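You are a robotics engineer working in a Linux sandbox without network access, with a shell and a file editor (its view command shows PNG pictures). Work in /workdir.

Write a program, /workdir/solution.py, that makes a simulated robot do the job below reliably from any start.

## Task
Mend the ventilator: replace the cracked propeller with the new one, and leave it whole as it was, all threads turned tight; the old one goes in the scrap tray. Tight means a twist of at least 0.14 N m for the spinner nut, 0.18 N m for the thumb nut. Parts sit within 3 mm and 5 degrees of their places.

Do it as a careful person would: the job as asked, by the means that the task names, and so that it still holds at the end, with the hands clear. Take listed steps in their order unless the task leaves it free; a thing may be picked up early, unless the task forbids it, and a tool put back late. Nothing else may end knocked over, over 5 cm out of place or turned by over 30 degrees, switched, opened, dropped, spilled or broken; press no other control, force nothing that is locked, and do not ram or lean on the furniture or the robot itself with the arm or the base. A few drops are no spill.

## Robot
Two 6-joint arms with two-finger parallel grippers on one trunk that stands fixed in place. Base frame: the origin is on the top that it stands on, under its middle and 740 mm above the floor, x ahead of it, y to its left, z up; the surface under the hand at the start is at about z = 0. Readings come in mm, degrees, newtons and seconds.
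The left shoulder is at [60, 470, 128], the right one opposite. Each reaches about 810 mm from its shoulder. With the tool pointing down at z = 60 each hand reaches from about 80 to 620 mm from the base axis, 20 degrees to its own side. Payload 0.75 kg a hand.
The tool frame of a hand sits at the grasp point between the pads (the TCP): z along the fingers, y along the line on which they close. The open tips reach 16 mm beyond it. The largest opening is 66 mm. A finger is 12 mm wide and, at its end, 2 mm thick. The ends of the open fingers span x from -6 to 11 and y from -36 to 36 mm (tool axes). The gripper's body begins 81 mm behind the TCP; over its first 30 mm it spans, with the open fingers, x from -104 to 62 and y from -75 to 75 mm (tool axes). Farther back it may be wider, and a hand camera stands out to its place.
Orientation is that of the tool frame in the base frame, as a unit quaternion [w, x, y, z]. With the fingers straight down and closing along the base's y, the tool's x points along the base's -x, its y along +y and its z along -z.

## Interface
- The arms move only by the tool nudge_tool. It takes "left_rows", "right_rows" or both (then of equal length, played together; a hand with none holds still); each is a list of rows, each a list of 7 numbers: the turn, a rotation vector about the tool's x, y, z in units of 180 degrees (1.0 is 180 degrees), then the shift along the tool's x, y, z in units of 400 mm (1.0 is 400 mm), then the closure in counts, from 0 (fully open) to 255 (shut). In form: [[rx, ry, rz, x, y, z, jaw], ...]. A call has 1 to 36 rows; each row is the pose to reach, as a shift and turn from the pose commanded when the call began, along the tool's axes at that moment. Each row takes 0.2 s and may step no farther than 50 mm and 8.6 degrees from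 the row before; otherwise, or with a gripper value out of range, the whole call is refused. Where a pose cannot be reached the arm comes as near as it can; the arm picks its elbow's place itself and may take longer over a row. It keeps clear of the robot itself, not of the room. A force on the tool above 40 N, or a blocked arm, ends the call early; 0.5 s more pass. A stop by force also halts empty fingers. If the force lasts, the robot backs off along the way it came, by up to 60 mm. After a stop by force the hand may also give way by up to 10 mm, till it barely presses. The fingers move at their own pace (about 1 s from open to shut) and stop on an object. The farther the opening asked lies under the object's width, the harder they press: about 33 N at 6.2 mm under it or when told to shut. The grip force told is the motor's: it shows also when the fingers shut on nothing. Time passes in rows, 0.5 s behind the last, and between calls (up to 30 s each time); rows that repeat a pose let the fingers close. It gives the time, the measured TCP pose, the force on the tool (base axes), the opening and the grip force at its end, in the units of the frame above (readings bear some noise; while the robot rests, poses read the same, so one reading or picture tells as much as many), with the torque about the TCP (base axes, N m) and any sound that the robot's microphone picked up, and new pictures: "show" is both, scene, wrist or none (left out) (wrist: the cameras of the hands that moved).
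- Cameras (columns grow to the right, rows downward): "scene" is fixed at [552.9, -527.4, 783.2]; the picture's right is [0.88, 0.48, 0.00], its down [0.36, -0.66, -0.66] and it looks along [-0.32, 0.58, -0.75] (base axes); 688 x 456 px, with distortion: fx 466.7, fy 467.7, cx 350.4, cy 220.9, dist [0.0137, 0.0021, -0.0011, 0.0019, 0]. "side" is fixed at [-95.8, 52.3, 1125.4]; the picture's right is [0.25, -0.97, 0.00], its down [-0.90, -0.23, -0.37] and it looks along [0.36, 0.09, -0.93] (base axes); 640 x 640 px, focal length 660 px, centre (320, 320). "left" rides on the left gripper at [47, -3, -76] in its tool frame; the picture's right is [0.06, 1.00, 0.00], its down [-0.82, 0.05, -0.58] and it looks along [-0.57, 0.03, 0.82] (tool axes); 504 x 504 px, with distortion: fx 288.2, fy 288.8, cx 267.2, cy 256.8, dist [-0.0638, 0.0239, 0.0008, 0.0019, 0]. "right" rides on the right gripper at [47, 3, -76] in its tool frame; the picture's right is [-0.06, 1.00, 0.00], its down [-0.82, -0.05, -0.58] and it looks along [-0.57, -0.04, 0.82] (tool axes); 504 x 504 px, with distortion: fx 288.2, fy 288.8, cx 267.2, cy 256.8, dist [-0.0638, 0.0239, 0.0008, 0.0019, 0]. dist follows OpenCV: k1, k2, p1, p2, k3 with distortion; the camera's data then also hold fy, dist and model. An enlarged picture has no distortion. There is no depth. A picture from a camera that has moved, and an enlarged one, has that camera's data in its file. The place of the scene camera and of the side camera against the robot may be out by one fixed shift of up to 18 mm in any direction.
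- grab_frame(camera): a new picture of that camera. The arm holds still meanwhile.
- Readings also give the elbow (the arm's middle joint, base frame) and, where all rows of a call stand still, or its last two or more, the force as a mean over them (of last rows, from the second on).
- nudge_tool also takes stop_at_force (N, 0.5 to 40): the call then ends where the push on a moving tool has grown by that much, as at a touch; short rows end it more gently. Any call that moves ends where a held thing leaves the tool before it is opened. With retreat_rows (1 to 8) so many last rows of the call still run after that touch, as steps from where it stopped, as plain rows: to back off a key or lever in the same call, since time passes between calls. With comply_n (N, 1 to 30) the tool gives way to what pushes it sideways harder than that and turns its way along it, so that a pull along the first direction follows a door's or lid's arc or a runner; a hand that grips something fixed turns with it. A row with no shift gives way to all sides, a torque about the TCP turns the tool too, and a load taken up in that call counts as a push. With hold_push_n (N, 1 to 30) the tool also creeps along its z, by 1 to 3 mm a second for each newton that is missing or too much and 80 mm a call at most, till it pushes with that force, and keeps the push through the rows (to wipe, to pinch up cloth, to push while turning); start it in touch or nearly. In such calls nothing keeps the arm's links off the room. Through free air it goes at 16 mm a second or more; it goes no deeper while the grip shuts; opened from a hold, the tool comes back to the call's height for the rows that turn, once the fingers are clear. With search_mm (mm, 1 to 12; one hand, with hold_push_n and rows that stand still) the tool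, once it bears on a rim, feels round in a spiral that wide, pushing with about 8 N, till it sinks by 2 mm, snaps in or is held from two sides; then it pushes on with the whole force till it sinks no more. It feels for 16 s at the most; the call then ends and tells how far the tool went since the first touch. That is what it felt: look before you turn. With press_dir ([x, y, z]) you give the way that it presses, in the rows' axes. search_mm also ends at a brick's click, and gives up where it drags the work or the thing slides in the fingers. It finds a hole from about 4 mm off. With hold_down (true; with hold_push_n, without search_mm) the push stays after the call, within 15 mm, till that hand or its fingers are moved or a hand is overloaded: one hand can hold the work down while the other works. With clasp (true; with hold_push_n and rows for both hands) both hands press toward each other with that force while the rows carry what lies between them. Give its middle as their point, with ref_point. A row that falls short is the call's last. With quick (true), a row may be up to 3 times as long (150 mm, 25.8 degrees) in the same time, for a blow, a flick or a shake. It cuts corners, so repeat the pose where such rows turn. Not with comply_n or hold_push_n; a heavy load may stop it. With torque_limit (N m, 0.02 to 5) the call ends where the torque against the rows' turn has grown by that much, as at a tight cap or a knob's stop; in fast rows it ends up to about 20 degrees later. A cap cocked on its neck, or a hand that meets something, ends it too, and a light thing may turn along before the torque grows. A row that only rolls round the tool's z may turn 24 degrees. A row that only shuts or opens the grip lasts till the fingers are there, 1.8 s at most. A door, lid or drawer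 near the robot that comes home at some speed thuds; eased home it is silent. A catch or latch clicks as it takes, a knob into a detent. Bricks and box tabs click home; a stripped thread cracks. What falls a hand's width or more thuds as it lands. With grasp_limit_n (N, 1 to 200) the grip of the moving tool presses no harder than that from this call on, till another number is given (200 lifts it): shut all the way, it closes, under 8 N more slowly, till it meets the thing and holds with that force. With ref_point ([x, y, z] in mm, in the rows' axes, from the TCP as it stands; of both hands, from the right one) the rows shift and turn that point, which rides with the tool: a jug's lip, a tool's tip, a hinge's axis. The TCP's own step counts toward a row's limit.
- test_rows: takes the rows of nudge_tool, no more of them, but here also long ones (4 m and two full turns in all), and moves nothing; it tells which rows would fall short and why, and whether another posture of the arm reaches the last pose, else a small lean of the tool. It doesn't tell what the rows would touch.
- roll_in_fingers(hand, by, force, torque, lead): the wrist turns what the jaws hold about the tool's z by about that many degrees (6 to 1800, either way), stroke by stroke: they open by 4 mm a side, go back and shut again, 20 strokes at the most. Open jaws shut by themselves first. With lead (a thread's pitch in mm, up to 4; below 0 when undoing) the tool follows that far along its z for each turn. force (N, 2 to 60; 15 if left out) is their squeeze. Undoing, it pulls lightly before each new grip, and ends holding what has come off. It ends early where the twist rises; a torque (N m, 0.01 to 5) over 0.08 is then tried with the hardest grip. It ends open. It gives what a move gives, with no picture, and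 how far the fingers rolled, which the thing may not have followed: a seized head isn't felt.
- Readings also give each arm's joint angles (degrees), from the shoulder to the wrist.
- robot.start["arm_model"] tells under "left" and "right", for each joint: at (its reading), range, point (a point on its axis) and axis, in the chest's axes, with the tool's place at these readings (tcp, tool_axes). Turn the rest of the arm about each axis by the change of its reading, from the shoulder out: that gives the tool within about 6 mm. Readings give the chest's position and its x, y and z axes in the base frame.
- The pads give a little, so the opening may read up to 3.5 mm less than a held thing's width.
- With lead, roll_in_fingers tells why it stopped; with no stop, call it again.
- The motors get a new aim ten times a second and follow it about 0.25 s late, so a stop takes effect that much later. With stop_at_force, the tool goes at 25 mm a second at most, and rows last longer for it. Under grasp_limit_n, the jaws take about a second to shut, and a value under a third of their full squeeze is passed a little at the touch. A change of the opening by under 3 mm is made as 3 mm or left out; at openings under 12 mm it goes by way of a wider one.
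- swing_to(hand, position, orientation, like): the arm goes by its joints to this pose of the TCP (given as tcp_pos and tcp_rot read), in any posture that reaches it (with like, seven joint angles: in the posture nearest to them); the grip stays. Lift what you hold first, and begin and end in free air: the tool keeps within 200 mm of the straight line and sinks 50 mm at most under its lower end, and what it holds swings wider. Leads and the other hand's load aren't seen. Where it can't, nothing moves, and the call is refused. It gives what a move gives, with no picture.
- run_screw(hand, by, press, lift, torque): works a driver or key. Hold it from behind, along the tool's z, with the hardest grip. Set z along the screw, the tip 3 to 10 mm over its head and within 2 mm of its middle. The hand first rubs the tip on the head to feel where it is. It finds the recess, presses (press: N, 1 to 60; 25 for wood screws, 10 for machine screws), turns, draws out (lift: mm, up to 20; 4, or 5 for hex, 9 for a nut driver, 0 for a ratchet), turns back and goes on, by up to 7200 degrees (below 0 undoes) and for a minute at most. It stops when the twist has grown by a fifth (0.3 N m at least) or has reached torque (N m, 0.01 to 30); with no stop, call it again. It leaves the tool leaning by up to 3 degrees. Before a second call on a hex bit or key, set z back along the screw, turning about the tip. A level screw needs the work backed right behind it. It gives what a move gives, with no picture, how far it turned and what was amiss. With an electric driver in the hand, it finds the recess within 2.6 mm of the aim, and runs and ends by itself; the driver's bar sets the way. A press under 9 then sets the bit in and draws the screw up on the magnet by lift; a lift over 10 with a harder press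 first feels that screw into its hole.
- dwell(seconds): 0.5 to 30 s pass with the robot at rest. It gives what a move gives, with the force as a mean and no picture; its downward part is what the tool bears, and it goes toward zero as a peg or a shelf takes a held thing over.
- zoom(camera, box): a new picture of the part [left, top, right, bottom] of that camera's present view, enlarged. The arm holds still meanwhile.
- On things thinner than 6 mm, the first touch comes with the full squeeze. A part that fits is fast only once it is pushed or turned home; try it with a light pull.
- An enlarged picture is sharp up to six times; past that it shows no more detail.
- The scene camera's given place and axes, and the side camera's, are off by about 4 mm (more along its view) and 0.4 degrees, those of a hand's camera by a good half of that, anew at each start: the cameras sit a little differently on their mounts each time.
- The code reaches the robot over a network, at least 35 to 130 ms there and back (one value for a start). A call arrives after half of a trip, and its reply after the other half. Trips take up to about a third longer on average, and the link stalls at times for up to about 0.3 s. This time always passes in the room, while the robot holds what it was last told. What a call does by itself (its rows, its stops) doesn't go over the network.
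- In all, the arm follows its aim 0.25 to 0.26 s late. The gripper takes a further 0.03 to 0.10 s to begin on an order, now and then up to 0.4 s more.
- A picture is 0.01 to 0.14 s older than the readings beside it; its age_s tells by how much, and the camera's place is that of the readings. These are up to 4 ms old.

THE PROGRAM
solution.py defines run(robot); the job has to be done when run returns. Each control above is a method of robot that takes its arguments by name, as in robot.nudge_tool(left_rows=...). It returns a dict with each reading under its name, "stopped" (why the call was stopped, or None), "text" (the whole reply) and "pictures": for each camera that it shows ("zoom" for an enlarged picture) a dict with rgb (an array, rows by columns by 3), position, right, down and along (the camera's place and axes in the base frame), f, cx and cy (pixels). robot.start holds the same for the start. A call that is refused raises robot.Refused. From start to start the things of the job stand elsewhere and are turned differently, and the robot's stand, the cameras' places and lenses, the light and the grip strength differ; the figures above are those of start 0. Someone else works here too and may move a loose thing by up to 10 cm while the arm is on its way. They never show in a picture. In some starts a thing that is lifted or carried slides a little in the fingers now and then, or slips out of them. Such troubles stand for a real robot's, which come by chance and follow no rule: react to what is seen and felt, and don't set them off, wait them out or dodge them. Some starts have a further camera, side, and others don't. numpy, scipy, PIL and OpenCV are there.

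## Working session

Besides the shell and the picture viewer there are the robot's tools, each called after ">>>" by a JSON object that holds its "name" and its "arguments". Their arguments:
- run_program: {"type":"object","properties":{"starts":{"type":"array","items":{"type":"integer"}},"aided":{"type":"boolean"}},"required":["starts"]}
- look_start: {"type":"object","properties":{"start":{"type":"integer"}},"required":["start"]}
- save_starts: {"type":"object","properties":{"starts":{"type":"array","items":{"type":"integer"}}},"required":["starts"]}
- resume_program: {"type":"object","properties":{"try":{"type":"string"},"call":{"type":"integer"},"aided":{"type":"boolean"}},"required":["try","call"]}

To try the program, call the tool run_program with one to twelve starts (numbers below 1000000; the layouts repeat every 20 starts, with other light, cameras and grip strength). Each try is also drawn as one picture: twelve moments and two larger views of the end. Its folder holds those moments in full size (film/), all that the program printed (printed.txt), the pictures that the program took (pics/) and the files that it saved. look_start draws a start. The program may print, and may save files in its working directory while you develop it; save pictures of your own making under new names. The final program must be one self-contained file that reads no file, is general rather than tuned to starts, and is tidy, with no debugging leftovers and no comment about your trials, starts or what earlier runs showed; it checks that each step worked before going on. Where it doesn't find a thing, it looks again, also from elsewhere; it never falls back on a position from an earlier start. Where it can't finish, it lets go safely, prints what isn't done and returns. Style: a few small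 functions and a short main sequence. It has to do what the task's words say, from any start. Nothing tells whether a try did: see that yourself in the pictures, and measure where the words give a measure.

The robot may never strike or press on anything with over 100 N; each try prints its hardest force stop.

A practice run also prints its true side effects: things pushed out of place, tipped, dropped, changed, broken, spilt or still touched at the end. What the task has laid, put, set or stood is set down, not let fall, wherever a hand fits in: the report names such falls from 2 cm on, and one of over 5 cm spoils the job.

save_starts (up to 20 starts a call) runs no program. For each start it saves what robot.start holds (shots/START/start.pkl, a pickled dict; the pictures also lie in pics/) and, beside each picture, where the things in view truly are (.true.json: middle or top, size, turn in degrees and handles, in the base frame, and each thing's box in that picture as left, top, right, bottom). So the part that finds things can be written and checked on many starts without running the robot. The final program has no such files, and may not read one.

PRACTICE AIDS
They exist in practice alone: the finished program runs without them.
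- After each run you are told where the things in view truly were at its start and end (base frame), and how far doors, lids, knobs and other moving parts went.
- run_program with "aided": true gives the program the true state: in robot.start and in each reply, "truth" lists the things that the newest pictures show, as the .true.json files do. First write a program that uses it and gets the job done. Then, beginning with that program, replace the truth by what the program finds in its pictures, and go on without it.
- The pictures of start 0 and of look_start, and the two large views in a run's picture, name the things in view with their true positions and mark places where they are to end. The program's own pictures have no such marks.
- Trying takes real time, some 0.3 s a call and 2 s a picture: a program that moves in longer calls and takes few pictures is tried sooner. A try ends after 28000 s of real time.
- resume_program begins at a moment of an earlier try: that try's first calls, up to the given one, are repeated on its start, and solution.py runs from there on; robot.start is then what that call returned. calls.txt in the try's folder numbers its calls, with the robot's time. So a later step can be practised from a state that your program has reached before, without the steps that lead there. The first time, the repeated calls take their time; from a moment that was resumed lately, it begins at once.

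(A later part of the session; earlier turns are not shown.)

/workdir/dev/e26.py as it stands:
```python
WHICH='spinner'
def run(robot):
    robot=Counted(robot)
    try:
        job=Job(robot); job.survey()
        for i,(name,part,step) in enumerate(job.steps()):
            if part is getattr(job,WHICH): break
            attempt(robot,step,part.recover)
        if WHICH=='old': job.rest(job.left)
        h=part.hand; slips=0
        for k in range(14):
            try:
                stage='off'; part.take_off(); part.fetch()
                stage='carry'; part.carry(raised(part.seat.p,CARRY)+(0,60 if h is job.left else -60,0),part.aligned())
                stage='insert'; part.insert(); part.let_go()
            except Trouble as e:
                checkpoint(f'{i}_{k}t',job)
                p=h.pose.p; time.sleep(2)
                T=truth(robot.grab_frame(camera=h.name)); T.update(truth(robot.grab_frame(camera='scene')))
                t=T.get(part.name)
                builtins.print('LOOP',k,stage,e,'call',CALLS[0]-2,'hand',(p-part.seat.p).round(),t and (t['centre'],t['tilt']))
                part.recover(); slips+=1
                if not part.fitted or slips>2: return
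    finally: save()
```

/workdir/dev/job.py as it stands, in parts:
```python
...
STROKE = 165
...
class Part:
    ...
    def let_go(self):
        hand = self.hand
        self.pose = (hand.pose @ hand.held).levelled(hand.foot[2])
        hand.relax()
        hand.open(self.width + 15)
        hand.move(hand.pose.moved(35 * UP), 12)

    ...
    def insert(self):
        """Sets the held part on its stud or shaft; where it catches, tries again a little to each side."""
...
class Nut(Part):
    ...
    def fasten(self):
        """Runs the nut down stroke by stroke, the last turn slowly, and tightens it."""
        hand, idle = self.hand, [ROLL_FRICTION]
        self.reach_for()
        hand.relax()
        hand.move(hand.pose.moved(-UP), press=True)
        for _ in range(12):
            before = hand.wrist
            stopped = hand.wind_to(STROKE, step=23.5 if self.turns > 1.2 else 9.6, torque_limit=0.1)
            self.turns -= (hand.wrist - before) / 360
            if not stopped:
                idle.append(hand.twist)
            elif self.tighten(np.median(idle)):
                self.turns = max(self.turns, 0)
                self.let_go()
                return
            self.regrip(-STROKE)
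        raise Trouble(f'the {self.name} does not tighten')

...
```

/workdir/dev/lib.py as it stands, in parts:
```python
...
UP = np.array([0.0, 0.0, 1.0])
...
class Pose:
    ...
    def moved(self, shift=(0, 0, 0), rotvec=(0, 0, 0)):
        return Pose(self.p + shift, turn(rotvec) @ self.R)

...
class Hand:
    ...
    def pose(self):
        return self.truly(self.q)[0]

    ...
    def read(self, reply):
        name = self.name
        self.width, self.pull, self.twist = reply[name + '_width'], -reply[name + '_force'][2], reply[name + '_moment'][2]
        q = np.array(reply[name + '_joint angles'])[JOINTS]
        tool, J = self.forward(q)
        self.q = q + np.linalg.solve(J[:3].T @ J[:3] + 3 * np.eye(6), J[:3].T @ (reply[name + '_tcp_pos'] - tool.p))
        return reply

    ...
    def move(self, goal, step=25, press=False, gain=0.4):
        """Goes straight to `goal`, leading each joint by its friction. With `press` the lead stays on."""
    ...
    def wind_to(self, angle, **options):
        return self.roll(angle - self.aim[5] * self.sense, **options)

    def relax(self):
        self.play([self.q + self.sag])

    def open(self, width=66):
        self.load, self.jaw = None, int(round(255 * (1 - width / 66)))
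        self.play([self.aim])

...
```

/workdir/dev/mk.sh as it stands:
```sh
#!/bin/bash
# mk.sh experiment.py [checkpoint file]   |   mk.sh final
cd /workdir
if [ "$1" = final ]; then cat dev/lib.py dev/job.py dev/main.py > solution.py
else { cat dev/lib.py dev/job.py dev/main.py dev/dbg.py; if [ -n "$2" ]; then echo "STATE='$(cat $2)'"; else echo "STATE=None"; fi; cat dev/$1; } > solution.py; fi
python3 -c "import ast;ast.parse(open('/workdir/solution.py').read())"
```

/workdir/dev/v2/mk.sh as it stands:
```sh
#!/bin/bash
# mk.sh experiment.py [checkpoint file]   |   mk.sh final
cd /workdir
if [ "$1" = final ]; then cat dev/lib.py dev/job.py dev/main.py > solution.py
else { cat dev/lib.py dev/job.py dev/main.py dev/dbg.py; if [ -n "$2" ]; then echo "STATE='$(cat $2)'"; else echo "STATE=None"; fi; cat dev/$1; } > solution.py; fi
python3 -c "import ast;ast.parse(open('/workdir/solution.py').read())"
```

>>> {"name": "run_program", "arguments": {"starts": [224,232,210,213,228,227,246,214], "aided": true}}

```text
start 224: the program ran to its end; ended at 867 s after 522 calls; force stops 2, the hardest at 58 N; side effects: none; picture: runs/060_start224/film.png
truly, at the start (base frame, mm): propeller middle [121.0, -186.0, 16.0], turned -105.0 degrees; louvre panel middle [207.0, 50.0, 105.0], turned -90.0 degrees; spinner nut middle [220.0, 50.0, 83.0], turned -90.0 degrees; thumb nut middle [113.0, 50.0, 100.0], turned -90.0 degrees; cracked propeller middle [221.0, 50.0, 54.0], turned -90.0 degrees; scrap tray top [320.0, -200.0, 4.0], turned -90.0 degrees; scrap tray middle [320.0, -200.0, 15.0], turned -90.0 degrees; fan leaflet middle [456.0, 418.0, 133.0], turned -106.0 degrees
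truly, at the end (base frame, mm): propeller middle [121.0, -186.0, 16.0], turned -105.0 degrees; louvre panel middle [-55.0, 204.0, 20.0], turned -90.0 degrees; spinner nut middle [220.0, 50.0, 90.0], turned 18.0 degrees; thumb nut middle [127.0, 231.0, 10.0], turned -168.0 degrees; cracked propeller middle [221.0, 50.0, 54.0], turned -90.0 degrees; scrap tray top [320.0, -200.0, 4.0], turned -90.0 degrees; scrap tray middle [320.0, -200.0, 15.0], turned -90.0 degrees; fan leaflet middle [456.0, 418.0, 133.0], turned -106.0 degrees
LOOP 1 off the spinner nut slipped out of the fingers call 193 hand [ 7. 20. 28.] ([220.0, 50.0, 90.0], 0)
LOOP 6 off the spinner nut slipped out of the fingers call 325 hand [ 0. 21. 30.] ([220.0, 50.0, 90.0], 0)

start 232: the program ran to its end; ended at 556 s after 336 calls; force stops 1, the hardest at 40 N; side effects: none; picture: runs/060_start232/film.png
truly, at the start (base frame, mm): propeller middle [188.0, -45.0, 16.0], turned -70.0 degrees; louvre panel middle [407.0, 100.0, 105.0], turned -90.0 degrees; spinner nut middle [420.0, 100.0, 83.0], turned -90.0 degrees; thumb nut middle [313.0, 100.0, 100.0], turned -90.0 degrees; cracked propeller middle [421.0, 100.0, 54.0], turned -90.0 degrees; scrap tray top [520.0, -150.0, 4.0], turned -90.0 degrees; scrap tray middle [520.0, -150.0, 15.0], turned -90.0 degrees; fan leaflet middle [701.0, 286.0, 133.0], turned -87.0 degrees
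truly, at the end (base frame, mm): propeller middle [188.0, -45.0, 16.0], turned -70.0 degrees; louvre panel middle [143.0, 199.0, 20.0], turned -90.0 degrees; spinner nut middle [420.0, 100.0, 90.0], turned -124.0 degrees; thumb nut middle [326.0, 279.0, 10.0], turned 20.0 degrees; cracked propeller middle [421.0, 100.0, 54.0], turned -90.0 degrees; scrap tray top [520.0, -150.0, 4.0], turned -90.0 degrees; scrap tray middle [520.0, -150.0, 15.0], turned -90.0 degrees; fan leaflet middle [701.0, 286.0, 133.0], turned -87.0 degrees
LOOP 1 off the spinner nut slipped out of the fingers call 177 hand [16. 16. 29.] ([420.0, 100.0, 90.0], 0)
LOOP 4 off the spinner nut slipped out of the fingers call 252 hand [15. 18. 28.] ([420.0, 100.0, 90.0], 0)
LOOP 7 off the spinner nut slipped out of the fingers call 325 hand [ 8. 21. 28.] ([420.0, 100.0, 90.0], 0)

start 210: the program ran to its end; ended at 917 s after 570 calls; force stops 0; side effects: none; picture: runs/060_start210/film.png
truly, at the start (base frame, mm): propeller middle [174.0, -65.0, 16.0], turned 84.0 degrees; louvre panel middle [407.0, 50.0, 105.0], turned -90.0 degrees; spinner nut middle [420.0, 50.0, 83.0], turned -90.0 degrees; thumb nut middle [313.0, 50.0, 100.0], turned -90.0 degrees; cracked propeller middle [421.0, 50.0, 54.0], turned -90.0 degrees; scrap tray top [520.0, -200.0, 4.0], turned -90.0 degrees; scrap tray middle [520.0, -200.0, 15.0], turned -90.0 degrees
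truly, at the end (base frame, mm): propeller middle [174.0, -65.0, 16.0], turned 84.0 degrees; louvre panel middle [144.0, 183.0, 20.0], turned -90.0 degrees; spinner nut middle [420.0, 50.0, 90.0], turned 35.0 degrees; thumb nut middle [322.0, 230.0, 10.0], turned -68.0 degrees; cracked propeller middle [421.0, 50.0, 54.0], turned -90.0 degrees; scrap tray top [520.0, -200.0, 4.0], turned -90.0 degrees; scrap tray middle [520.0, -200.0, 15.0], turned -90.0 degrees
LOOP 9 off the spinner nut slipped out of the fingers call 453 hand [16. 16. 29.] ([420.0, 50.0, 90.0], 0)
LOOP 12 off the spinner nut slipped out of the fingers call 533 hand [16. 17. 31.] ([420.0, 50.0, 90.0], 0)

start 213: the program ran to its end; ended at 871 s after 564 calls; force stops 0; side effects: none; picture: runs/060_start213/film.png
truly, at the start (base frame, mm): propeller middle [156.0, -215.0, 16.0], turned 114.0 degrees; louvre panel middle [307.0, 0.0, 105.0], turned -90.0 degrees; spinner nut middle [320.0, 0.0, 83.0], turned -90.0 degrees; thumb nut middle [213.0, 0.0, 100.0], turned -90.0 degrees; cracked propeller middle [321.0, 0.0, 54.0], turned -90.0 degrees; scrap tray top [420.0, -250.0, 4.0], turned -90.0 degrees; scrap tray middle [420.0, -250.0, 15.0], turned -90.0 degrees; fan leaflet middle [562.0, 349.0, 133.0], turned -93.0 degrees
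truly, at the end (base frame, mm): propeller middle [156.0, -215.0, 16.0], turned 114.0 degrees; louvre panel middle [45.0, 207.0, 20.0], turned -90.0 degrees; spinner nut middle [320.0, 0.0, 90.0], turned 109.0 degrees; thumb nut middle [226.0, 178.0, 10.0], turned -25.0 degrees; cracked propeller middle [321.0, 0.0, 54.0], turned -90.0 degrees; scrap tray top [420.0, -250.0, 4.0], turned -90.0 degrees; scrap tray middle [420.0, -250.0, 15.0], turned -90.0 degrees; fan leaflet middle [562.0, 349.0, 133.0], turned -93.0 degrees
LOOP 5 off the spinner nut slipped out of the fingers call 330 hand [22. 11. 28.] ([320.0, 0.0, 90.0], 0)

start 228: the program ran to its end; ended at 952 s after 596 calls; force stops 1, the hardest at 40 N; side effects: none; picture: runs/060_start228/film.png
truly, at the start (base frame, mm): propeller middle [207.0, -90.0, 16.0], turned 56.0 degrees; louvre panel middle [407.0, 50.0, 105.0], turned -90.0 degrees; spinner nut middle [420.0, 50.0, 83.0], turned -90.0 degrees; thumb nut middle [313.0, 50.0, 100.0], turned -90.0 degrees; cracked propeller middle [421.0, 50.0, 54.0], turned -90.0 degrees; scrap tray top [520.0, -200.0, 4.0], turned -90.0 degrees; scrap tray middle [520.0, -200.0, 15.0], turned -90.0 degrees
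truly, at the end (base frame, mm): propeller middle [207.0, -90.0, 16.0], turned 56.0 degrees; louvre panel middle [144.0, 185.0, 20.0], turned -90.0 degrees; spinner nut middle [420.0, 50.0, 90.0], turned -104.0 degrees; thumb nut middle [325.0, 229.0, 10.0], turned -27.0 degrees; cracked propeller middle [421.0, 50.0, 54.0], turned -90.0 degrees; scrap tray top [520.0, -200.0, 4.0], turned -90.0 degrees; scrap tray middle [520.0, -200.0, 15.0], turned -90.0 degrees; fan leaflet middle [673.0, 244.0, 133.0], turned -81.0 degrees
LOOP 7 off the spinner nut slipped out of the fingers call 397 hand [ 1. 13. 28.] ([420.0, 50.0, 90.0], 0)

start 227: the program ran to its end; ended at 880 s after 555 calls; force stops 2, the hardest at 46 N; side effects: none; picture: runs/060_start227/film.png
truly, at the start (base frame, mm): propeller middle [161.0, -123.0, 16.0], turned -151.0 degrees; louvre panel middle [357.0, 100.0, 105.0], turned -90.0 degrees; spinner nut middle [370.0, 100.0, 83.0], turned -90.0 degrees; thumb nut middle [263.0, 100.0, 100.0], turned -90.0 degrees; cracked propeller middle [371.0, 100.0, 54.0], turned -90.0 degrees; scrap tray top [470.0, -150.0, 4.0], turned -90.0 degrees; scrap tray middle [470.0, -150.0, 15.0], turned -90.0 degrees
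truly, at the end (base frame, mm): propeller middle [161.0, -123.0, 16.0], turned -151.0 degrees; louvre panel middle [92.0, 194.0, 20.0], turned -90.0 degrees; spinner nut middle [370.0, 100.0, 90.0], turned 17.0 degrees; thumb nut middle [276.0, 278.0, 10.0], turned 20.0 degrees; cracked propeller middle [371.0, 100.0, 54.0], turned -90.0 degrees; scrap tray top [470.0, -150.0, 4.0], turned -90.0 degrees; scrap tray middle [470.0, -150.0, 15.0], turned -90.0 degrees; fan leaflet middle [589.0, 447.0, 133.0], turned -80.0 degrees
LOOP 3 off the spinner nut slipped out of the fingers call 260 hand [ 7. 20. 29.] ([370.0, 100.0, 90.0], 0)
LOOP 9 off the spinner nut slipped out of the fingers call 431 hand [ 6. 20. 30.] ([370.0, 100.0, 90.0], 0)

start 246: the program ran to its end; ended at 653 s after 383 calls; force stops 0; side effects: none; picture: runs/060_start246/film.png
truly, at the start (base frame, mm): propeller middle [125.0, -180.0, 16.0], turned -140.0 degrees; louvre panel middle [257.0, 100.0, 105.0], turned -90.0 degrees; spinner nut middle [270.0, 100.0, 83.0], turned -90.0 degrees; thumb nut middle [163.0, 100.0, 100.0], turned -90.0 degrees; cracked propeller middle [271.0, 100.0, 54.0], turned -90.0 degrees; scrap tray top [370.0, -150.0, 4.0], turned -90.0 degrees; scrap tray middle [370.0, -150.0, 15.0], turned -90.0 degrees; fan leaflet middle [439.0, 457.0, 133.0], turned -77.0 degrees
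truly, at the end (base frame, mm): propeller middle [125.0, -180.0, 16.0], turned -140.0 degrees; louvre panel middle [-4.0, 196.0, 20.0], turned -89.0 degrees; spinner nut middle [270.0, 100.0, 90.0], turned 46.0 degrees; thumb nut middle [177.0, 279.0, 10.0], turned -70.0 degrees; cracked propeller middle [271.0, 100.0, 54.0], turned -90.0 degrees; scrap tray top [370.0, -150.0, 4.0], turned -90.0 degrees; scrap tray middle [370.0, -150.0, 15.0], turned -90.0 degrees; fan leaflet middle [439.0, 457.0, 133.0], turned -77.0 degrees
LOOP 4 off the spinner nut slipped out of the fingers call 255 hand [18. 13. 29.] ([270.0, 100.0, 90.0], 0)
LOOP 7 off the spinner nut slipped out of the fingers call 325 hand [17. 14. 30.] ([270.0, 100.0, 90.0], 0)
LOOP 9 off the spinner nut slipped out of the fingers call 372 hand [17. 15. 29.] ([270.0, 100.0, 90.0], 0)

start 214: the program ran to its end; ended at 892 s after 546 calls; force stops 0; side effects: none; picture: runs/060_start214/film.png
truly, at the start (base frame, mm): propeller middle [263.0, -132.0, 16.0], turned -94.0 degrees; louvre panel middle [357.0, 100.0, 105.0], turned -90.0 degrees; spinner nut middle [370.0, 100.0, 83.0], turned -90.0 degrees; thumb nut middle [263.0, 100.0, 100.0], turned -90.0 degrees; cracked propeller middle [371.0, 100.0, 54.0], turned -90.0 degrees; scrap tray top [470.0, -150.0, 4.0], turned -90.0 degrees; scrap tray middle [470.0, -150.0, 15.0], turned -90.0 degrees; fan leaflet middle [613.0, 349.0, 133.0], turned -82.0 degrees
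truly, at the end (base frame, mm): propeller middle [263.0, -132.0, 16.0], turned -94.0 degrees; louvre panel middle [94.0, 192.0, 20.0], turned -90.0 degrees; spinner nut middle [370.0, 100.0, 90.0], turned 78.0 degrees; thumb nut middle [276.0, 281.0, 10.0], turned 155.0 degrees; cracked propeller middle [371.0, 100.0, 54.0], turned -90.0 degrees; scrap tray top [470.0, -150.0, 4.0], turned -90.0 degrees; scrap tray middle [470.0, -150.0, 15.0], turned -90.0 degrees; fan leaflet middle [613.0, 349.0, 133.0], turned -82.0 degrees
```

```bash
cd /workdir; grep -n -B10 -A3 "CHECKPOINT" runs/060_start232/dbg.txt | cut -c1-200 | head -48; sed -n 170,180p runs/060_start232/calls.txt | cut -c1-400
```

```text
135-  SLIDE_ON spinner nut True [-0.33 -0.04  8.37]
136-  l move t=304.0 c165 to [417.54 100.31 134.03] miss [ 0.62 -0.42 -2.8 ] rot [0.13 0.12 0.  ] F [-2.   1.9 -1.8] w 44.7 
137-  l move t=305.6 c166 to [418.15 100.64 133.  ] miss [ 0.91 -0.66 -2.49] rot [ 0.22  0.07 -0.05] F [-0.4  0.8 -2.2] w 44.7 
138-  l move t=308.7 c168 to [418.15 100.64  98.  ] miss [-0.04  0.58  1.73] rot [-0.02 -0.17 -0.05] F [-0.5  1.3 -0.8] w 44.7 
139-  l move t=310.2 c169 to [418.15 100.64  98.  ] miss [ 0.68 -1.43  1.01] rot [-0.2  -0.06 -0.03] F [ 3.8 -3.3  0.5] w 44.7 
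140-  l trim c171 miss [-0.29  0.42  0.62]
141-  l close spinner nut w 29.4 g 32.9 held [ 0.1  -0.1  20.34]
142-  l trim c175 miss [ 0.72 -0.54  1.02]
143-  l close spinner nut w 30.7 g 33.2 held [-0.78  0.02 21.61]
144-   >> stopped in row 7 (left hand): the held thing left the tool; the commanded pose is now the measured one
145:CHECKPOINT 2_1t call 177
146-  l move t=328.3 c182 to [449.74 131.44 150.32] miss [-0.68  0.47  0.59] rot [-0.23  0.14  0.18] F [-4.5  3.6 -3.3] w 49.7 
147-  l move t=334.2 c184 to [418.15 100.64 160.  ] miss [-0.29  0.25  2.9 ] rot [-0.25 -0.37 -0.07] F [ 2.6 -2.9  1.3] w 65.8 
148-  l move t=336.0 c185 to [418.15 100.64 125.5 ] miss [-0.61  0.65  1.6 ] rot [-0.12 -0.13 -0.03] F [-4.8  4.8 -2.2] w 65.8 
--
192-  l move t=415.4 c240 to [419.76 100.57  92.9 ] miss [-0.25  0.03  4.62] rot [-0.01 -0.08 -0.04] F [ 6.3 -7.3  5. ] w 30.4 PRESS
193-  SLIDE_ON spinner nut True [-0.22  0.03  8.12]
194-  l move t=419.0 c243 to [419.1  100.61 132.61] miss [-0.53  0.43 -2.71] rot [0.21 0.2  0.  ] F [ 1.9 -1.9 -0.4] w 45.5 
195-  l move t=420.6 c244 to [418.15 100.64 133.  ] miss [-1.09  0.73 -1.5 ] rot [ 0.07  0.2  -0.02] F [-1.4  1.  -1.8] w 45.5 
196-  l move t=423.7 c246 to [418.15 100.64  98.  ] miss [-0.33  0.37 -0.77] rot [ 0.02  0.01 -0.03] F [ 4.7 -5.2  1.2] w 45.5 
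197-  l trim c246 miss [-0.33  0.37 -0.77]
198-  l close spinner nut w 30.2 g 33.4 held [-0.35  0.03 19.22]
199-  l trim c250 miss [-0.04 -0.49  0.32]
200-  l close spinner nut w 30.7 g 33.7 held [-0.74 -0.09 20.41]
201-   >> stopped in row 7 (left hand): the held thing left the tool; the commanded pose is now the measured one
202:CHECKPOINT 2_4t call 252
203-  l move t=439.4 c257 to [448.86 133.35 150.42] miss [ 1.21 -0.55  0.09] rot [-0.    0.05  0.03] F [ 1.4 -0.4 -1.3] w 49.4 
204-  l move t=444.6 c259 to [418.15 100.64 160.  ] miss [ 0.56 -0.23  0.71] rot [-0.11 -0.13 -0.01] F [ 2.5 -3.  -0.3] w 65.5 
205-  l move t=446.4 c260 to [418.15 100.64 125.5 ] miss [-0.02 -0.43  3.02] rot [-0.06  0.07 -0.03] F [-4.3  5.1 -3.3] w 65.5 
--
253-  l move t=524.4 c313 to [418.9  100.55  91.3 ] miss [-0.67  0.16  4.8 ] rot [-0.22 -0.41  0.03] F [ 5.9 -7.9  5.3] w 28.9 PRESS
254-  SLIDE_ON spinner nut True [-0.54  0.09  8.29]
255-  l move t=528.2 c316 to [418.64 100.4  131.1 ] miss [-0.25  0.75  1.37] rot [-0.14 -0.28  0.  ] F [-4.3  3.7 -1.9] w 44.7 
256-  l move t=529.8 c317 to [418.15 100.64 133.  ] miss [ 0.31 -1.14  0.12] rot [-0.11 -0.09  0.01] F [ 4.7 -4.1  1.2] w 44.7 
257-  l move t=532.9 c319 to [418.15 100.64  98.  ] miss [ 0.05 -0.18 -1.08] rot [ 0.07 -0.06  0.01] F [-1.9  2.1 -1.3] w 44.7 
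258-  l trim c319 miss [ 0.06 -0.17 -1.08]
259-  l close spinner nut w 28.9 g 33.1 held [-0.19  0.31 19.54]
260-  l trim c323 miss [-0.13 -0.22 -0.17]
261-  l close spinner nut w 30.4 g 32.7 held [ 0.16 -0.02 20.32]
262-   >> stopped in row 7 (left hand): the force on the tool passed its limit at 40 N (the readings are from after the stop); the commanded pose is now the measured one
263:CHECKPOINT 2_7t call 325
264-  l move t=548.3 c330 to [425.69 121.59 147.69] miss [-2.06 -4.64  1.86] rot [-0.75 -0.2  -0.65] F [ 1.3 -1.8  0.7] w 50.4 
265-  l move t=550.9 c332 to [423.14 117.46 160.  ] miss [-2.   -1.82 -0.45] rot [-0.13  0.12 -0.2 ] F [ 3.6 -2.7  1.7] w 66.0 
266-  l move t=554.0 c334 to [418.15 100.64 160.  ] miss [-1.44 -3.27  0.71] rot [ 0.07  0.09 -0.4 ] F [-2.7  2.2 -2.5] w 66.0 
170 311.5 s nudge_tool
171 312.7 s nudge_tool
172 313.6 s nudge_tool
173 314.4 s nudge_tool
174 315.3 s nudge_tool
175 317.7 s nudge_tool
176 318.6 s nudge_tool
177 320.9 s nudge_tool
178 322.9 s grab_frame
179 322.9 s grab_frame
180 323.7 s nudge_tool
```

```bash
cd /workdir; python3 - <<'E'
p='dev/e26.py'; s=open(p).read()
s=s.replace("stage='insert'; part.insert(); part.let_go()","""stage='insert'; part.insert()
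                if isinstance(part,Nut):
                    stage='screw'; h.relax(); h.move(h.pose.moved(-UP),press=True); w=h.wrist; h.wind_to(STROKE); part.turns-=(h.wrist-w)/360
                else: part.let_go()""")
s=s.replace("range(14)","range(12)")
open(p,'w').write(s)
E
dev/mk.sh e26.py
```

```text
(no output)
```

>>> {"name": "run_program", "arguments": {"starts": [224,232,210,227,246], "aided": true}}

```text
start 224: the program ran to its end; ended at 1006 s after 569 calls; force stops 8, the hardest at 61 N; side effects: kf spinner is still touched; picture: runs/061_start224/film.png
truly, at the start (base frame, mm): propeller middle [121.0, -186.0, 16.0], turned -105.0 degrees; louvre panel middle [207.0, 50.0, 105.0], turned -90.0 degrees; spinner nut middle [220.0, 50.0, 83.0], turned -90.0 degrees; thumb nut middle [113.0, 50.0, 100.0], turned -90.0 degrees; cracked propeller middle [221.0, 50.0, 54.0], turned -90.0 degrees; scrap tray top [320.0, -200.0, 4.0], turned -90.0 degrees; scrap tray middle [320.0, -200.0, 15.0], turned -90.0 degrees; fan leaflet middle [456.0, 418.0, 133.0], turned -106.0 degrees
truly, at the end (base frame, mm): propeller middle [121.0, -186.0, 16.0], turned -105.0 degrees; louvre panel middle [-51.0, 243.0, 23.0], turned -90.0 degrees; spinner nut middle [220.0, 50.0, 89.0], turned 99.0 degrees; thumb nut middle [-12.0, 293.0, 10.0], turned -78.0 degrees; cracked propeller middle [221.0, 50.0, 54.0], turned -90.0 degrees; scrap tray top [320.0, -200.0, 4.0], turned -90.0 degrees; scrap tray middle [320.0, -200.0, 15.0], turned -90.0 degrees

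start 232: the program ran to its end; ended at 686 s after 430 calls; force stops 0; side effects: kf spinner is still touched; picture: runs/061_start232/film.png
truly, at the start (base frame, mm): propeller middle [188.0, -45.0, 16.0], turned -70.0 degrees; louvre panel middle [407.0, 100.0, 105.0], turned -90.0 degrees; spinner nut middle [420.0, 100.0, 83.0], turned -90.0 degrees; thumb nut middle [313.0, 100.0, 100.0], turned -90.0 degrees; cracked propeller middle [421.0, 100.0, 54.0], turned -90.0 degrees; scrap tray top [520.0, -150.0, 4.0], turned -90.0 degrees; scrap tray middle [520.0, -150.0, 15.0], turned -90.0 degrees; fan leaflet middle [701.0, 286.0, 133.0], turned -87.0 degrees
truly, at the end (base frame, mm): propeller middle [188.0, -45.0, 16.0], turned -70.0 degrees; louvre panel middle [143.0, 199.0, 20.0], turned -90.0 degrees; spinner nut middle [420.0, 100.0, 90.0], turned 82.0 degrees; thumb nut middle [326.0, 280.0, 10.0], turned 155.0 degrees; cracked propeller middle [421.0, 100.0, 54.0], turned -90.0 degrees; scrap tray top [520.0, -150.0, 4.0], turned -90.0 degrees; scrap tray middle [520.0, -150.0, 15.0], turned -90.0 degrees; fan leaflet middle [701.0, 286.0, 133.0], turned -87.0 degrees

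start 210: the program ran to its end; ended at 723 s after 446 calls; force stops 0; side effects: kf spinner is still touched; picture: runs/061_start210/film.png
truly, at the start (base frame, mm): propeller middle [174.0, -65.0, 16.0], turned 84.0 degrees; louvre panel middle [407.0, 50.0, 105.0], turned -90.0 degrees; spinner nut middle [420.0, 50.0, 83.0], turned -90.0 degrees; thumb nut middle [313.0, 50.0, 100.0], turned -90.0 degrees; cracked propeller middle [421.0, 50.0, 54.0], turned -90.0 degrees; scrap tray top [520.0, -200.0, 4.0], turned -90.0 degrees; scrap tray middle [520.0, -200.0, 15.0], turned -90.0 degrees
truly, at the end (base frame, mm): propeller middle [174.0, -65.0, 16.0], turned 84.0 degrees; louvre panel middle [144.0, 182.0, 20.0], turned -90.0 degrees; spinner nut middle [420.0, 50.0, 90.0], turned 78.0 degrees; thumb nut middle [326.0, 229.0, 10.0], turned 109.0 degrees; cracked propeller middle [421.0, 50.0, 54.0], turned -90.0 degrees; scrap tray top [520.0, -200.0, 4.0], turned -90.0 degrees; scrap tray middle [520.0, -200.0, 15.0], turned -90.0 degrees; fan leaflet middle [655.0, 434.0, 133.0], turned -105.0 degrees

start 227: the program ran to its end; ended at 704 s after 446 calls; force stops 0; side effects: kf spinner is still touched; picture: runs/061_start227/film.png
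truly, at the start (base frame, mm): propeller middle [161.0, -123.0, 16.0], turned -151.0 degrees; louvre panel middle [357.0, 100.0, 105.0], turned -90.0 degrees; spinner nut middle [370.0, 100.0, 83.0], turned -90.0 degrees; thumb nut middle [263.0, 100.0, 100.0], turned -90.0 degrees; cracked propeller middle [371.0, 100.0, 54.0], turned -90.0 degrees; scrap tray top [470.0, -150.0, 4.0], turned -90.0 degrees; scrap tray middle [470.0, -150.0, 15.0], turned -90.0 degrees
truly, at the end (base frame, mm): propeller middle [161.0, -123.0, 16.0], turned -151.0 degrees; louvre panel middle [93.0, 194.0, 20.0], turned -90.0 degrees; spinner nut middle [370.0, 100.0, 89.0], turned 80.0 degrees; thumb nut middle [275.0, 279.0, 10.0], turned -70.0 degrees; cracked propeller middle [371.0, 100.0, 54.0], turned -90.0 degrees; scrap tray top [470.0, -150.0, 4.0], turned -90.0 degrees; scrap tray middle [470.0, -150.0, 15.0], turned -90.0 degrees; fan leaflet middle [589.0, 447.0, 133.0], turned -80.0 degrees

start 246: the program ran to its end; ended at 696 s after 417 calls; force stops 0; side effects: kf spinner is still touched; picture: runs/061_start246/film.png
truly, at the start (base frame, mm): propeller middle [125.0, -180.0, 16.0], turned -140.0 degrees; louvre panel middle [257.0, 100.0, 105.0], turned -90.0 degrees; spinner nut middle [270.0, 100.0, 83.0], turned -90.0 degrees; thumb nut middle [163.0, 100.0, 100.0], turned -90.0 degrees; cracked propeller middle [271.0, 100.0, 54.0], turned -90.0 degrees; scrap tray top [370.0, -150.0, 4.0], turned -90.0 degrees; scrap tray middle [370.0, -150.0, 15.0], turned -90.0 degrees; fan leaflet middle [439.0, 457.0, 133.0], turned -77.0 degrees
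truly, at the end (base frame, mm): propeller middle [125.0, -180.0, 16.0], turned -140.0 degrees; louvre panel middle [-6.0, 197.0, 20.0], turned -90.0 degrees; spinner nut middle [270.0, 100.0, 89.0], turned 66.0 degrees; thumb nut middle [177.0, 281.0, 10.0], turned -70.0 degrees; cracked propeller middle [271.0, 100.0, 54.0], turned -90.0 degrees; scrap tray top [370.0, -150.0, 4.0], turned -90.0 degrees; scrap tray middle [370.0, -150.0, 15.0], turned -90.0 degrees; fan leaflet middle [439.0, 457.0, 133.0], turned -77.0 degrees
```

```bash
cd /workdir; cat runs/061_start224/printed.txt | head; grep -n -m1 "rouble" runs/061_start224/dbg.txt; awk 'NR>=66 && NR<=175' runs/061_start224/dbg.txt | cut -c1-190
```

```text
79:Trouble: the thumb nut slipped out of the fingers
  l close thumb nut w 25.6 g 29.7 held [-0.07  0.11 18.02]
  l roll -329 t=141.0 q6 164.6 a-q 0.40 Mz -0.04 p [103.9   47.32 113.3 ] F [ 0.6 -0.9 -2.9] w 25.2 
  l move t=148.0 c78 to [103.66  47.52 116.5 ] miss [-0.65  1.52 -2.72] rot [ 0.37 -0.14 -0.1 ] F [ 0.4 -5.6  0.6] w 35.2 
  l move t=149.6 c79 to [103.66  47.52 116.5 ] miss [-0.6   1.79 -0.56] rot [ 0.36  0.14 -0.08] F [ 0.  -0.6 -0.8] w 35.2 
  l trim c80 miss [-0.37 -0.59 -0.39]
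  l trim c80 miss [-0.37 -0.59 -0.39]
  l close thumb nut w 25.6 g 30.0 held [-0.44  0.3  20.69]
  l roll -329 t=155.4 q6 164.6 a-q 0.40 Mz -0.02 p [103.57  47.1  117.17] F [-0.8 -3.4  0. ] w 25.2 
  l move t=156.8 c83 to [103.57  47.1  127.17] miss [-0.09  0.04 -1.97] rot [0.4  0.04 0.41] F [-0.2  0.  -4.7] w 25.2 PRESS
  l move t=158.8 c84 to [103.74  47.13 148.7 ] miss [-0.7  -0.11 -1.03] rot [0.42 0.1  0.15] F [ 0.2 -5.   1.4] w 25.2 
  HOLD #14 thumb nut moved [-0.14 -0.27  0.59] tilt 0.4 at [102.88  47.38 127.57] truth [112.0, 50.0] foot 127.0 tilt 1
  l roll 263 t=162.1 q6 -97.5 a-q -1.15 Mz 0.03 p [103.83  47.04 147.76] F [ 0.9 -6.9  0.5] w 25.2 
   >> stopped in row 6 (left hand): the held thing left the tool; the commanded pose is now the measured one
Trouble: the thumb nut slipped out of the fingers
  l move t=168.1 c90 to [110.07 147.88 160.  ] miss [-0.81 -0.46  1.26] rot [-0.36  0.61 -0.  ] F [-0.5 -1.5  0.6] w 45.2 
  l move t=173.7 c93 to [103.76  47.61 160.  ] miss [1.07 1.2  3.73] rot [-0.23  0.39  0.03] F [-0.4  1.3  0.8] w 66.0 
  l move t=175.3 c94 to [103.76  47.61 146.  ] miss [ 0.15 -0.87 -0.49] rot [0.11 0.21 0.15] F [-0.4  2.2 -0.6] w 66.0 
   fit #15 THUMB_NUT NONE truth [116.0, 99.0] foot 90.0 tilt 0 yaw 139.0
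   fit #15 THUMB_NUT NONE truth [116.0, 99.0] foot 90.0 tilt 0 yaw 139.0
   fit #15 THUMB_NUT NONE truth [116.0, 99.0] foot 90.0 tilt 0 yaw 139.0
  l move t=177.2 c96 to [103.76  47.61 171.  ] miss [-0.37 -0.81 -2.57] rot [0.42 0.35 0.23] F [ 0.4 -6.6  0.9] w 66.0 
   fit #16 THUMB_NUT NONE truth [116.0, 99.0] foot 90.0 tilt 0 yaw 139.0
   fit #16 THUMB_NUT NONE truth [116.0, 99.0] foot 90.0 tilt 0 yaw 139.0
   fit #16 THUMB_NUT NONE truth [116.0, 99.0] foot 90.0 tilt 0 yaw 139.0
  INSPECT thumb nut None
  l move t=182.9 c99 to [106.65 177.59 200.  ] miss [ 0.07 -0.11  0.91] rot [-0.24  0.01 -0.16] F [ 0.9 -3.   0.8] w 66.0 
   find #17 THUMB_NUT NONE truth [116.0, 99.0] foot 90.0 tilt 0 yaw 139.0
  l move t=186.4 c101 to [  6.74 177.48 200.  ] miss [-0.35  1.08 -1.7 ] rot [ 0.08 -0.09  0.03] F [ 0.2  2.7 -3.1] w 66.0 
   find #18 THUMB_NUT NONE truth [116.0, 99.0] foot 90.0 tilt 0 yaw 139.0
  l move t=190.0 c103 to [104.31 287.12 200.  ] miss [ 0.5  -0.56  2.25] rot [-0.65  0.1   0.08] F [-0.1 -0.1 -0.5] w 66.0 
   find #19 THUMB_NUT NONE truth [116.0, 99.0] foot 90.0 tilt 0 yaw 139.0
  l move t=194.4 c105 to [107.83  67.75 200.  ] miss [-1.42  0.08 -0.53] rot [ 0.28 -0.12  0.01] F [ 0.1 -0.7 -0.1] w 66.0 
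   find #20 THUMB_NUT NONE truth [116.0, 99.0] foot 90.0 tilt 0 yaw 139.0
  l move t=198.2 c107 to [152.37 176.58 200.  ] miss [-1.53 -1.17 -0.24] rot [ 0.03  0.35 -0.2 ] F [-0.3 -3.9  1.7] w 66.0 
   find #21 THUMB_NUT [214.21 169.13  13.35] rot [ 71.33  67.94 -71.33] moved [52.84 21.16 13.35] hits 24 0.63 truth [116.0, 99.0] foot 90.0 tilt 0 yaw 139.0
  l move t=203.9 c110 to [214.61 189.83 160.  ] miss [-1.17 -0.32 -0.22] rot [-0.23  0.35 -0.19] F [ 1.3 -2.1  0.9] w 66.0 
  l move t=205.9 c111 to [214.61 189.83  88.27] miss [-0.32  0.82  1.25] rot [ 0.16  0.01 -0.03] F [ 1.1  0.9 -0.3] w 66.0 
   find #22 THUMB_NUT NONE truth [116.0, 99.0] foot 90.0 tilt 0 yaw 139.0
  l move t=208.4 c113 to [214.29 190.65 160.  ] miss [-0.69 -0.1   0.06] rot [-0.26 -0.09  0.34] F [-1.5  0.8 -0.4] w 66.0 
  l move t=212.6 c115 to [200.53 195.83 200.  ] miss [1.   0.1  0.47] rot [ 0.04 -0.02  0.34] F [ 0.3  0.2 -0.7] w 66.0 
   find #23 THUMB_NUT NONE truth [116.0, 99.0] foot 90.0 tilt 0 yaw 139.0
  l move t=216.7 c117 to [ 99.85 198.81 200.  ] miss [-0.09  1.11 -0.99] rot [-0.03 -0.43  0.15] F [-0.9  0.4 -0.7] w 66.0 
   find #24 THUMB_NUT NONE truth [116.0, 99.0] foot 90.0 tilt 0 yaw 139.0
  l move t=221.3 c119 to [195.36 302.47 200.  ] miss [0.37 0.67 0.02] rot [ 0.06  0.27 -0.04] F [-1.3  1.6 -3.9] w 66.0 
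   find #25 THUMB_NUT [326.82 282.04   5.18] rot [  7.92  45.53 -18.65] moved [112.61   2.91   5.18] hits 32 0.68 truth [116.0, 99.0] foot 90.0 tilt 0 yaw 139.0
  l move t=226.1 c121 to [326.82 282.04 160.  ] miss [-0.39 -1.04 -1.27] rot [-0.1   0.36  0.04] F [-1.4  0.8 -0.4] w 66.0 
   >> stopped in row 7 (left hand): the force on the tool passed its limit at 40 N (the readings are from after the stop); the commanded pose is now the measured one
Trouble: the left arm was stopped in row 7 (left hand): the force on the tool passed its limit at 40 N (the readings are from after the stop); the commanded pose is now the measured one
  l move t=232.1 c125 to [328.08 281.47 139.5 ] miss [ 3.67 -0.41  4.69] rot [-0.04 -0.92  0.21] F [ 1.5 -2.   0.5] w 46.0 
  l move t=234.7 c127 to [331.79 281.25 160.  ] miss [2.14 0.12 1.59] rot [ 0.11 -0.41 -0.09] F [ 3.3 -2.1  0. ] w 66.0 
  l move t=240.8 c129 to [103.76  47.61 160.  ] miss [ 1.42 -0.78  1.51] rot [ 0.27 -1.34  0.15] F [ 0.   1.9 -0.6] w 66.0 
  l move t=242.3 c130 to [103.76  47.61 146.  ] miss [ 1.09 -1.24  1.22] rot [ 0.08 -0.85 -0.03] F [-0.2 -2.4  2.3] w 66.0 
   fit #26 THUMB_NUT NONE truth [116.0, 99.0] foot 90.0 tilt 0 yaw 139.0
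   fit #26 THUMB_NUT NONE truth [116.0, 99.0] foot 90.0 tilt 0 yaw 139.0
   fit #26 THUMB_NUT NONE truth [116.0, 99.0] foot 90.0 tilt 0 yaw 139.0
  l move t=244.1 c132 to [103.76  47.61 171.  ] miss [ 1.55 -1.   -7.5 ] rot [ 0.82 -0.4  -0.29] F [-0.4 -0.6 -2.3] w 66.0 
   fit #27 THUMB_NUT NONE truth [116.0, 99.0] foot 90.0 tilt 0 yaw 139.0
   fit #27 THUMB_NUT NONE truth [116.0, 99.0] foot 90.0 tilt 0 yaw 139.0
   fit #27 THUMB_NUT NONE truth [116.0, 99.0] foot 90.0 tilt 0 yaw 139.0
  INSPECT thumb nut None
  l move t=249.0 c135 to [302.3  299.32 200.  ] miss [-2.76 -1.9   2.68] rot [-1.09  0.06 -0.09] F [ 1.  -0.6 -0.2] w 66.0 
   find #28 THUMB_NUT NONE truth [116.0, 99.0] foot 90.0 tilt 0 yaw 139.0
  l move t=253.3 c137 to [197.6  305.08 200.  ] miss [-0.11 -0.22  0.83] rot [-0.67 -0.7   0.22] F [ 0.2  0.2 -0.3] w 66.0 
   find #29 THUMB_NUT [337.92 278.01   5.18] rot [  9.71  45.3  -22.86] moved [121.1   -4.03   5.18] hits 47 0.77 truth [116.0, 99.0] foot 90.0 tilt 0 yaw 139.0
  l move t=258.1 c139 to [337.92 278.01 160.  ] miss [-0.98  1.47  1.77] rot [-0.3  -0.07 -0.21] F [-1.4 -0.2  0.1] w 66.0 
  l move t=260.1 c140 to [337.92 278.01  91.  ] miss [ 0.85 -0.41  3.52] rot [-0.38 -0.52  0.44] F [-0.8  1.2  2.5] w 66.0 
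   find #30 THUMB_NUT NONE truth [116.0, 99.0] foot 90.0 tilt 0 yaw 139.0
  l move t=262.9 c142 to [338.77 277.59 160.  ] miss [-0.95  1.92 -2.7 ] rot [ 0.17  0.59 -0.25] F [-0.3 -1.2 -0.8] w 66.0 
  l move t=266.7 c143 to [313.24 295.06 200.  ] miss [ 0.33 -1.42 -0.99] rot [ 0.13  0.35 -0.12] F [ 0.4 -0.8  0.3] w 66.0 
   find #31 THUMB_NUT NONE truth [116.0, 99.0] foot 90.0 tilt 0 yaw 139.0
  l move t=271.1 c145 to [208.17 300.59 200.  ] miss [0.03 0.3  1.5 ] rot [-0.41 -0.55  0.11] F [-0.3  0.6 -1.3] w 66.0 
   find #32 THUMB_NUT NONE truth [116.0, 99.0] foot 90.0 tilt 0 yaw 139.0
  l move t=275.5 c147 to [309.15 396.5  200.  ] miss [-0.88 -0.81 -0.45] rot [-0.68  0.33 -0.17] F [-0.6  1.  -1.6] w 66.0 
   find #33 THUMB_NUT NONE truth [116.0, 99.0] foot 90.0 tilt 0 yaw 139.0
  l move t=280.7 c149 to [317.61 190.08 200.  ] miss [ 2.18  0.78 -0.15] rot [ 0.73 -0.2   0.03] F [ 0.3  1.6 -1. ] w 66.0 
   find #34 THUMB_NUT NONE truth [116.0, 99.0] foot 90.0 tilt 0 yaw 139.0
  l move t=285.2 c151 to [362.03 293.17 200.  ] miss [ 0.17 -2.58 -2.06] rot [-0.14  0.23 -0.1 ] F [ 5.9 -3.3  2.3] w 66.0 
   find #35 THUMB_NUT [390.53 287.57  13.35] rot [-117.51   18.71  117.51] moved [ 2.61  9.56 13.35] hits 43 0.65 truth [116.0, 99.0] foot 90.0 tilt 0 yaw 139.0
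  l move t=290.6 c154 to [390.53 287.57 160.  ] miss [-0.61 -0.3   0.87] rot [-0.12  0.    0.04] F [ 0.1 -0.8  0.6] w 66.0 
  l move t=293.1 c155 to [390.53 287.57  51.  ] miss [ 0.11 -0.12  3.36] rot [-0.25 -0.3   0.31] F [0.3 0.2 1. ] w 66.0 
   find #36 THUMB_NUT NONE truth [116.0, 99.0] foot 90.0 tilt 0 yaw 139.0
  l move t=296.3 c157 to [390.64 287.45 160.  ] miss [ 0.08 -0.27 -4.04] rot [ 0.17  0.35 -0.14] F [-1.6 -0.3 -0.6] w 66.0 
  l move t=300.3 c159 to [364.27 302.07 200.  ] miss [0.42 0.39 1.  ] rot [-0.02 -0.08  0.16] F [-2.   1.5 -2.1] w 66.0 
   find #37 THUMB_NUT [438.77 281.68  13.35] rot [ 72.66  67.04 -72.66] moved [48.24 -5.89 13.35] hits 46 0.67 truth [116.0, 99.0] foot 90.0 tilt 0 yaw 139.0
  l move t=306.0 c162 to [438.77 281.68 160.  ] miss [ 0.42 -0.17 -1.33] rot [ 0.11  0.18 -0.3 ] F [-3.2  1.6 -1.2] w 66.0 
  l move t=308.4 c163 to [438.77 281.68  51.  ] miss [-0.79 -3.45  5.39] rot [-0.36 -0.04 -0.38] F [-4.8 -0.8  4.9] w 65.2 
   find #38 THUMB_NUT NONE truth [116.0, 99.0] foot 90.0 tilt 0 yaw 139.0
  l move t=311.6 c165 to [437.99 278.23 160.  ] miss [ 0.06  2.5  -5.19] rot [0.31 0.41 0.36] F [-1.8  0.3 -2.3] w 66.0 
  l move t=315.2 c167 to [411.91 295.04 200.  ] miss [ 0.2   0.08 -1.09] rot [0.11 0.15 0.1 ] F [ 0.3 -0.4  1.2] w 66.0 
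   find #39 THUMB_NUT NONE truth [116.0, 99.0] foot 90.0 tilt 0 yaw 139.0
  l move t=319.3 c169 to [304.21 298.9  200.  ] miss [ 0.85 -0.03  1.14] rot [-0.29 -0.63  0.08] F [-0.3  0.6 -0.7] w 66.0 
   find #40 THUMB_NUT [477.62 252.25   5.18] rot [-55.98  19.59 131.87] moved [148.85 -29.43   5.18] hits 56 0.55 truth [116.0, 99.0] foot 90.0 tilt 0 yaw 139.0
  l move t=324.1 c171 to [477.62 252.25 160.  ] miss [ 0.03  1.16 -2.02] rot [0.23 0.4  0.05] F [-2.9  1.5 -1.6] w 66.0 
   >> stopped in row 7 (left hand): the force on the tool passed its limit at 41 N (the readings are from after the stop); the commanded pose is now the measured one
Trouble: the left arm was stopped in row 7 (left hand): the force on the tool passed its limit at 41 N (the readings are from after the stop); the commanded pose is now the measured one
  l move t=330.3 c175 to [470.76 248.58 150.78] miss [ 0.38  0.66 -6.71] rot [ 0.41  0.38 -0.19] F [ 1.5 -1.2  0. ] w 45.6 
  l move t=333.1 c177 to [470.95 249.33 160.  ] miss [ 1.72 -0.06 -0.89] rot [ 0.15 -0.15 -0.03] F [ 1.5 -0.2 -0.4] w 65.6 
  l move t=339.4 c179 to [103.76  47.61 160.  ] miss [ 0.92  2.17 -8.54] rot [ 1.1  -1.28 -0.03] F [ 0.8 -4.6  1.6] w 65.6 
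  l move t=341.1 c180 to [103.76  47.61 146.  ] miss [ 0.22  1.89 -4.18] rot [ 0.43 -0.82 -0.42] F [-0.3 -1.2 -1.2] w 65.6 
   fit #41 THUMB_NUT NONE truth [116.0, 99.0] foot 90.0 tilt 0 yaw 139.0
   fit #41 THUMB_NUT NONE truth [116.0, 99.0] foot 90.0 tilt 0 yaw 139.0
   fit #41 THUMB_NUT NONE truth [116.0, 99.0] foot 90.0 tilt 0 yaw 139.0
  l move t=343.0 c182 to [103.76  47.61 171.  ] miss [-0.14 -0.   -1.26] rot [ 0.23 -0.66 -0.21] F [ 0.5  1.4 -1.5] w 65.6 
   fit #42 THUMB_NUT NONE truth [116.0, 99.0] foot 90.0 tilt 0 yaw 139.0
   fit #42 THUMB_NUT NONE truth [116.0, 99.0] foot 90.0 tilt 0 yaw 139.0
   fit #42 THUMB_NUT NONE truth [116.0, 99.0] foot 90.0 tilt 0 yaw 139.0
  INSPECT thumb nut None
  l move t=348.7 c185 to [451.03 266.12 200.  ] miss [0.86 0.77 4.04] rot [-1.13 -0.13 -0.15] F [ 1.3 -0.8  0.6] w 65.6 
   find #43 THUMB_NUT [499.52 282.17  13.35] rot [ 67.32  70.52 -67.32] moved [21.9  29.92 13.35] hits 41 0.64 truth [116.0, 99.0] foot 90.0 tilt 0 yaw 139.0
  l move t=353.0 c187 to [499.52 282.17 160.  ] miss [ 1.01 -3.35  5.33] rot [-0.64 -0.1  -0.72] F [-3.3  1.9 -2.9] w 65.6 
```

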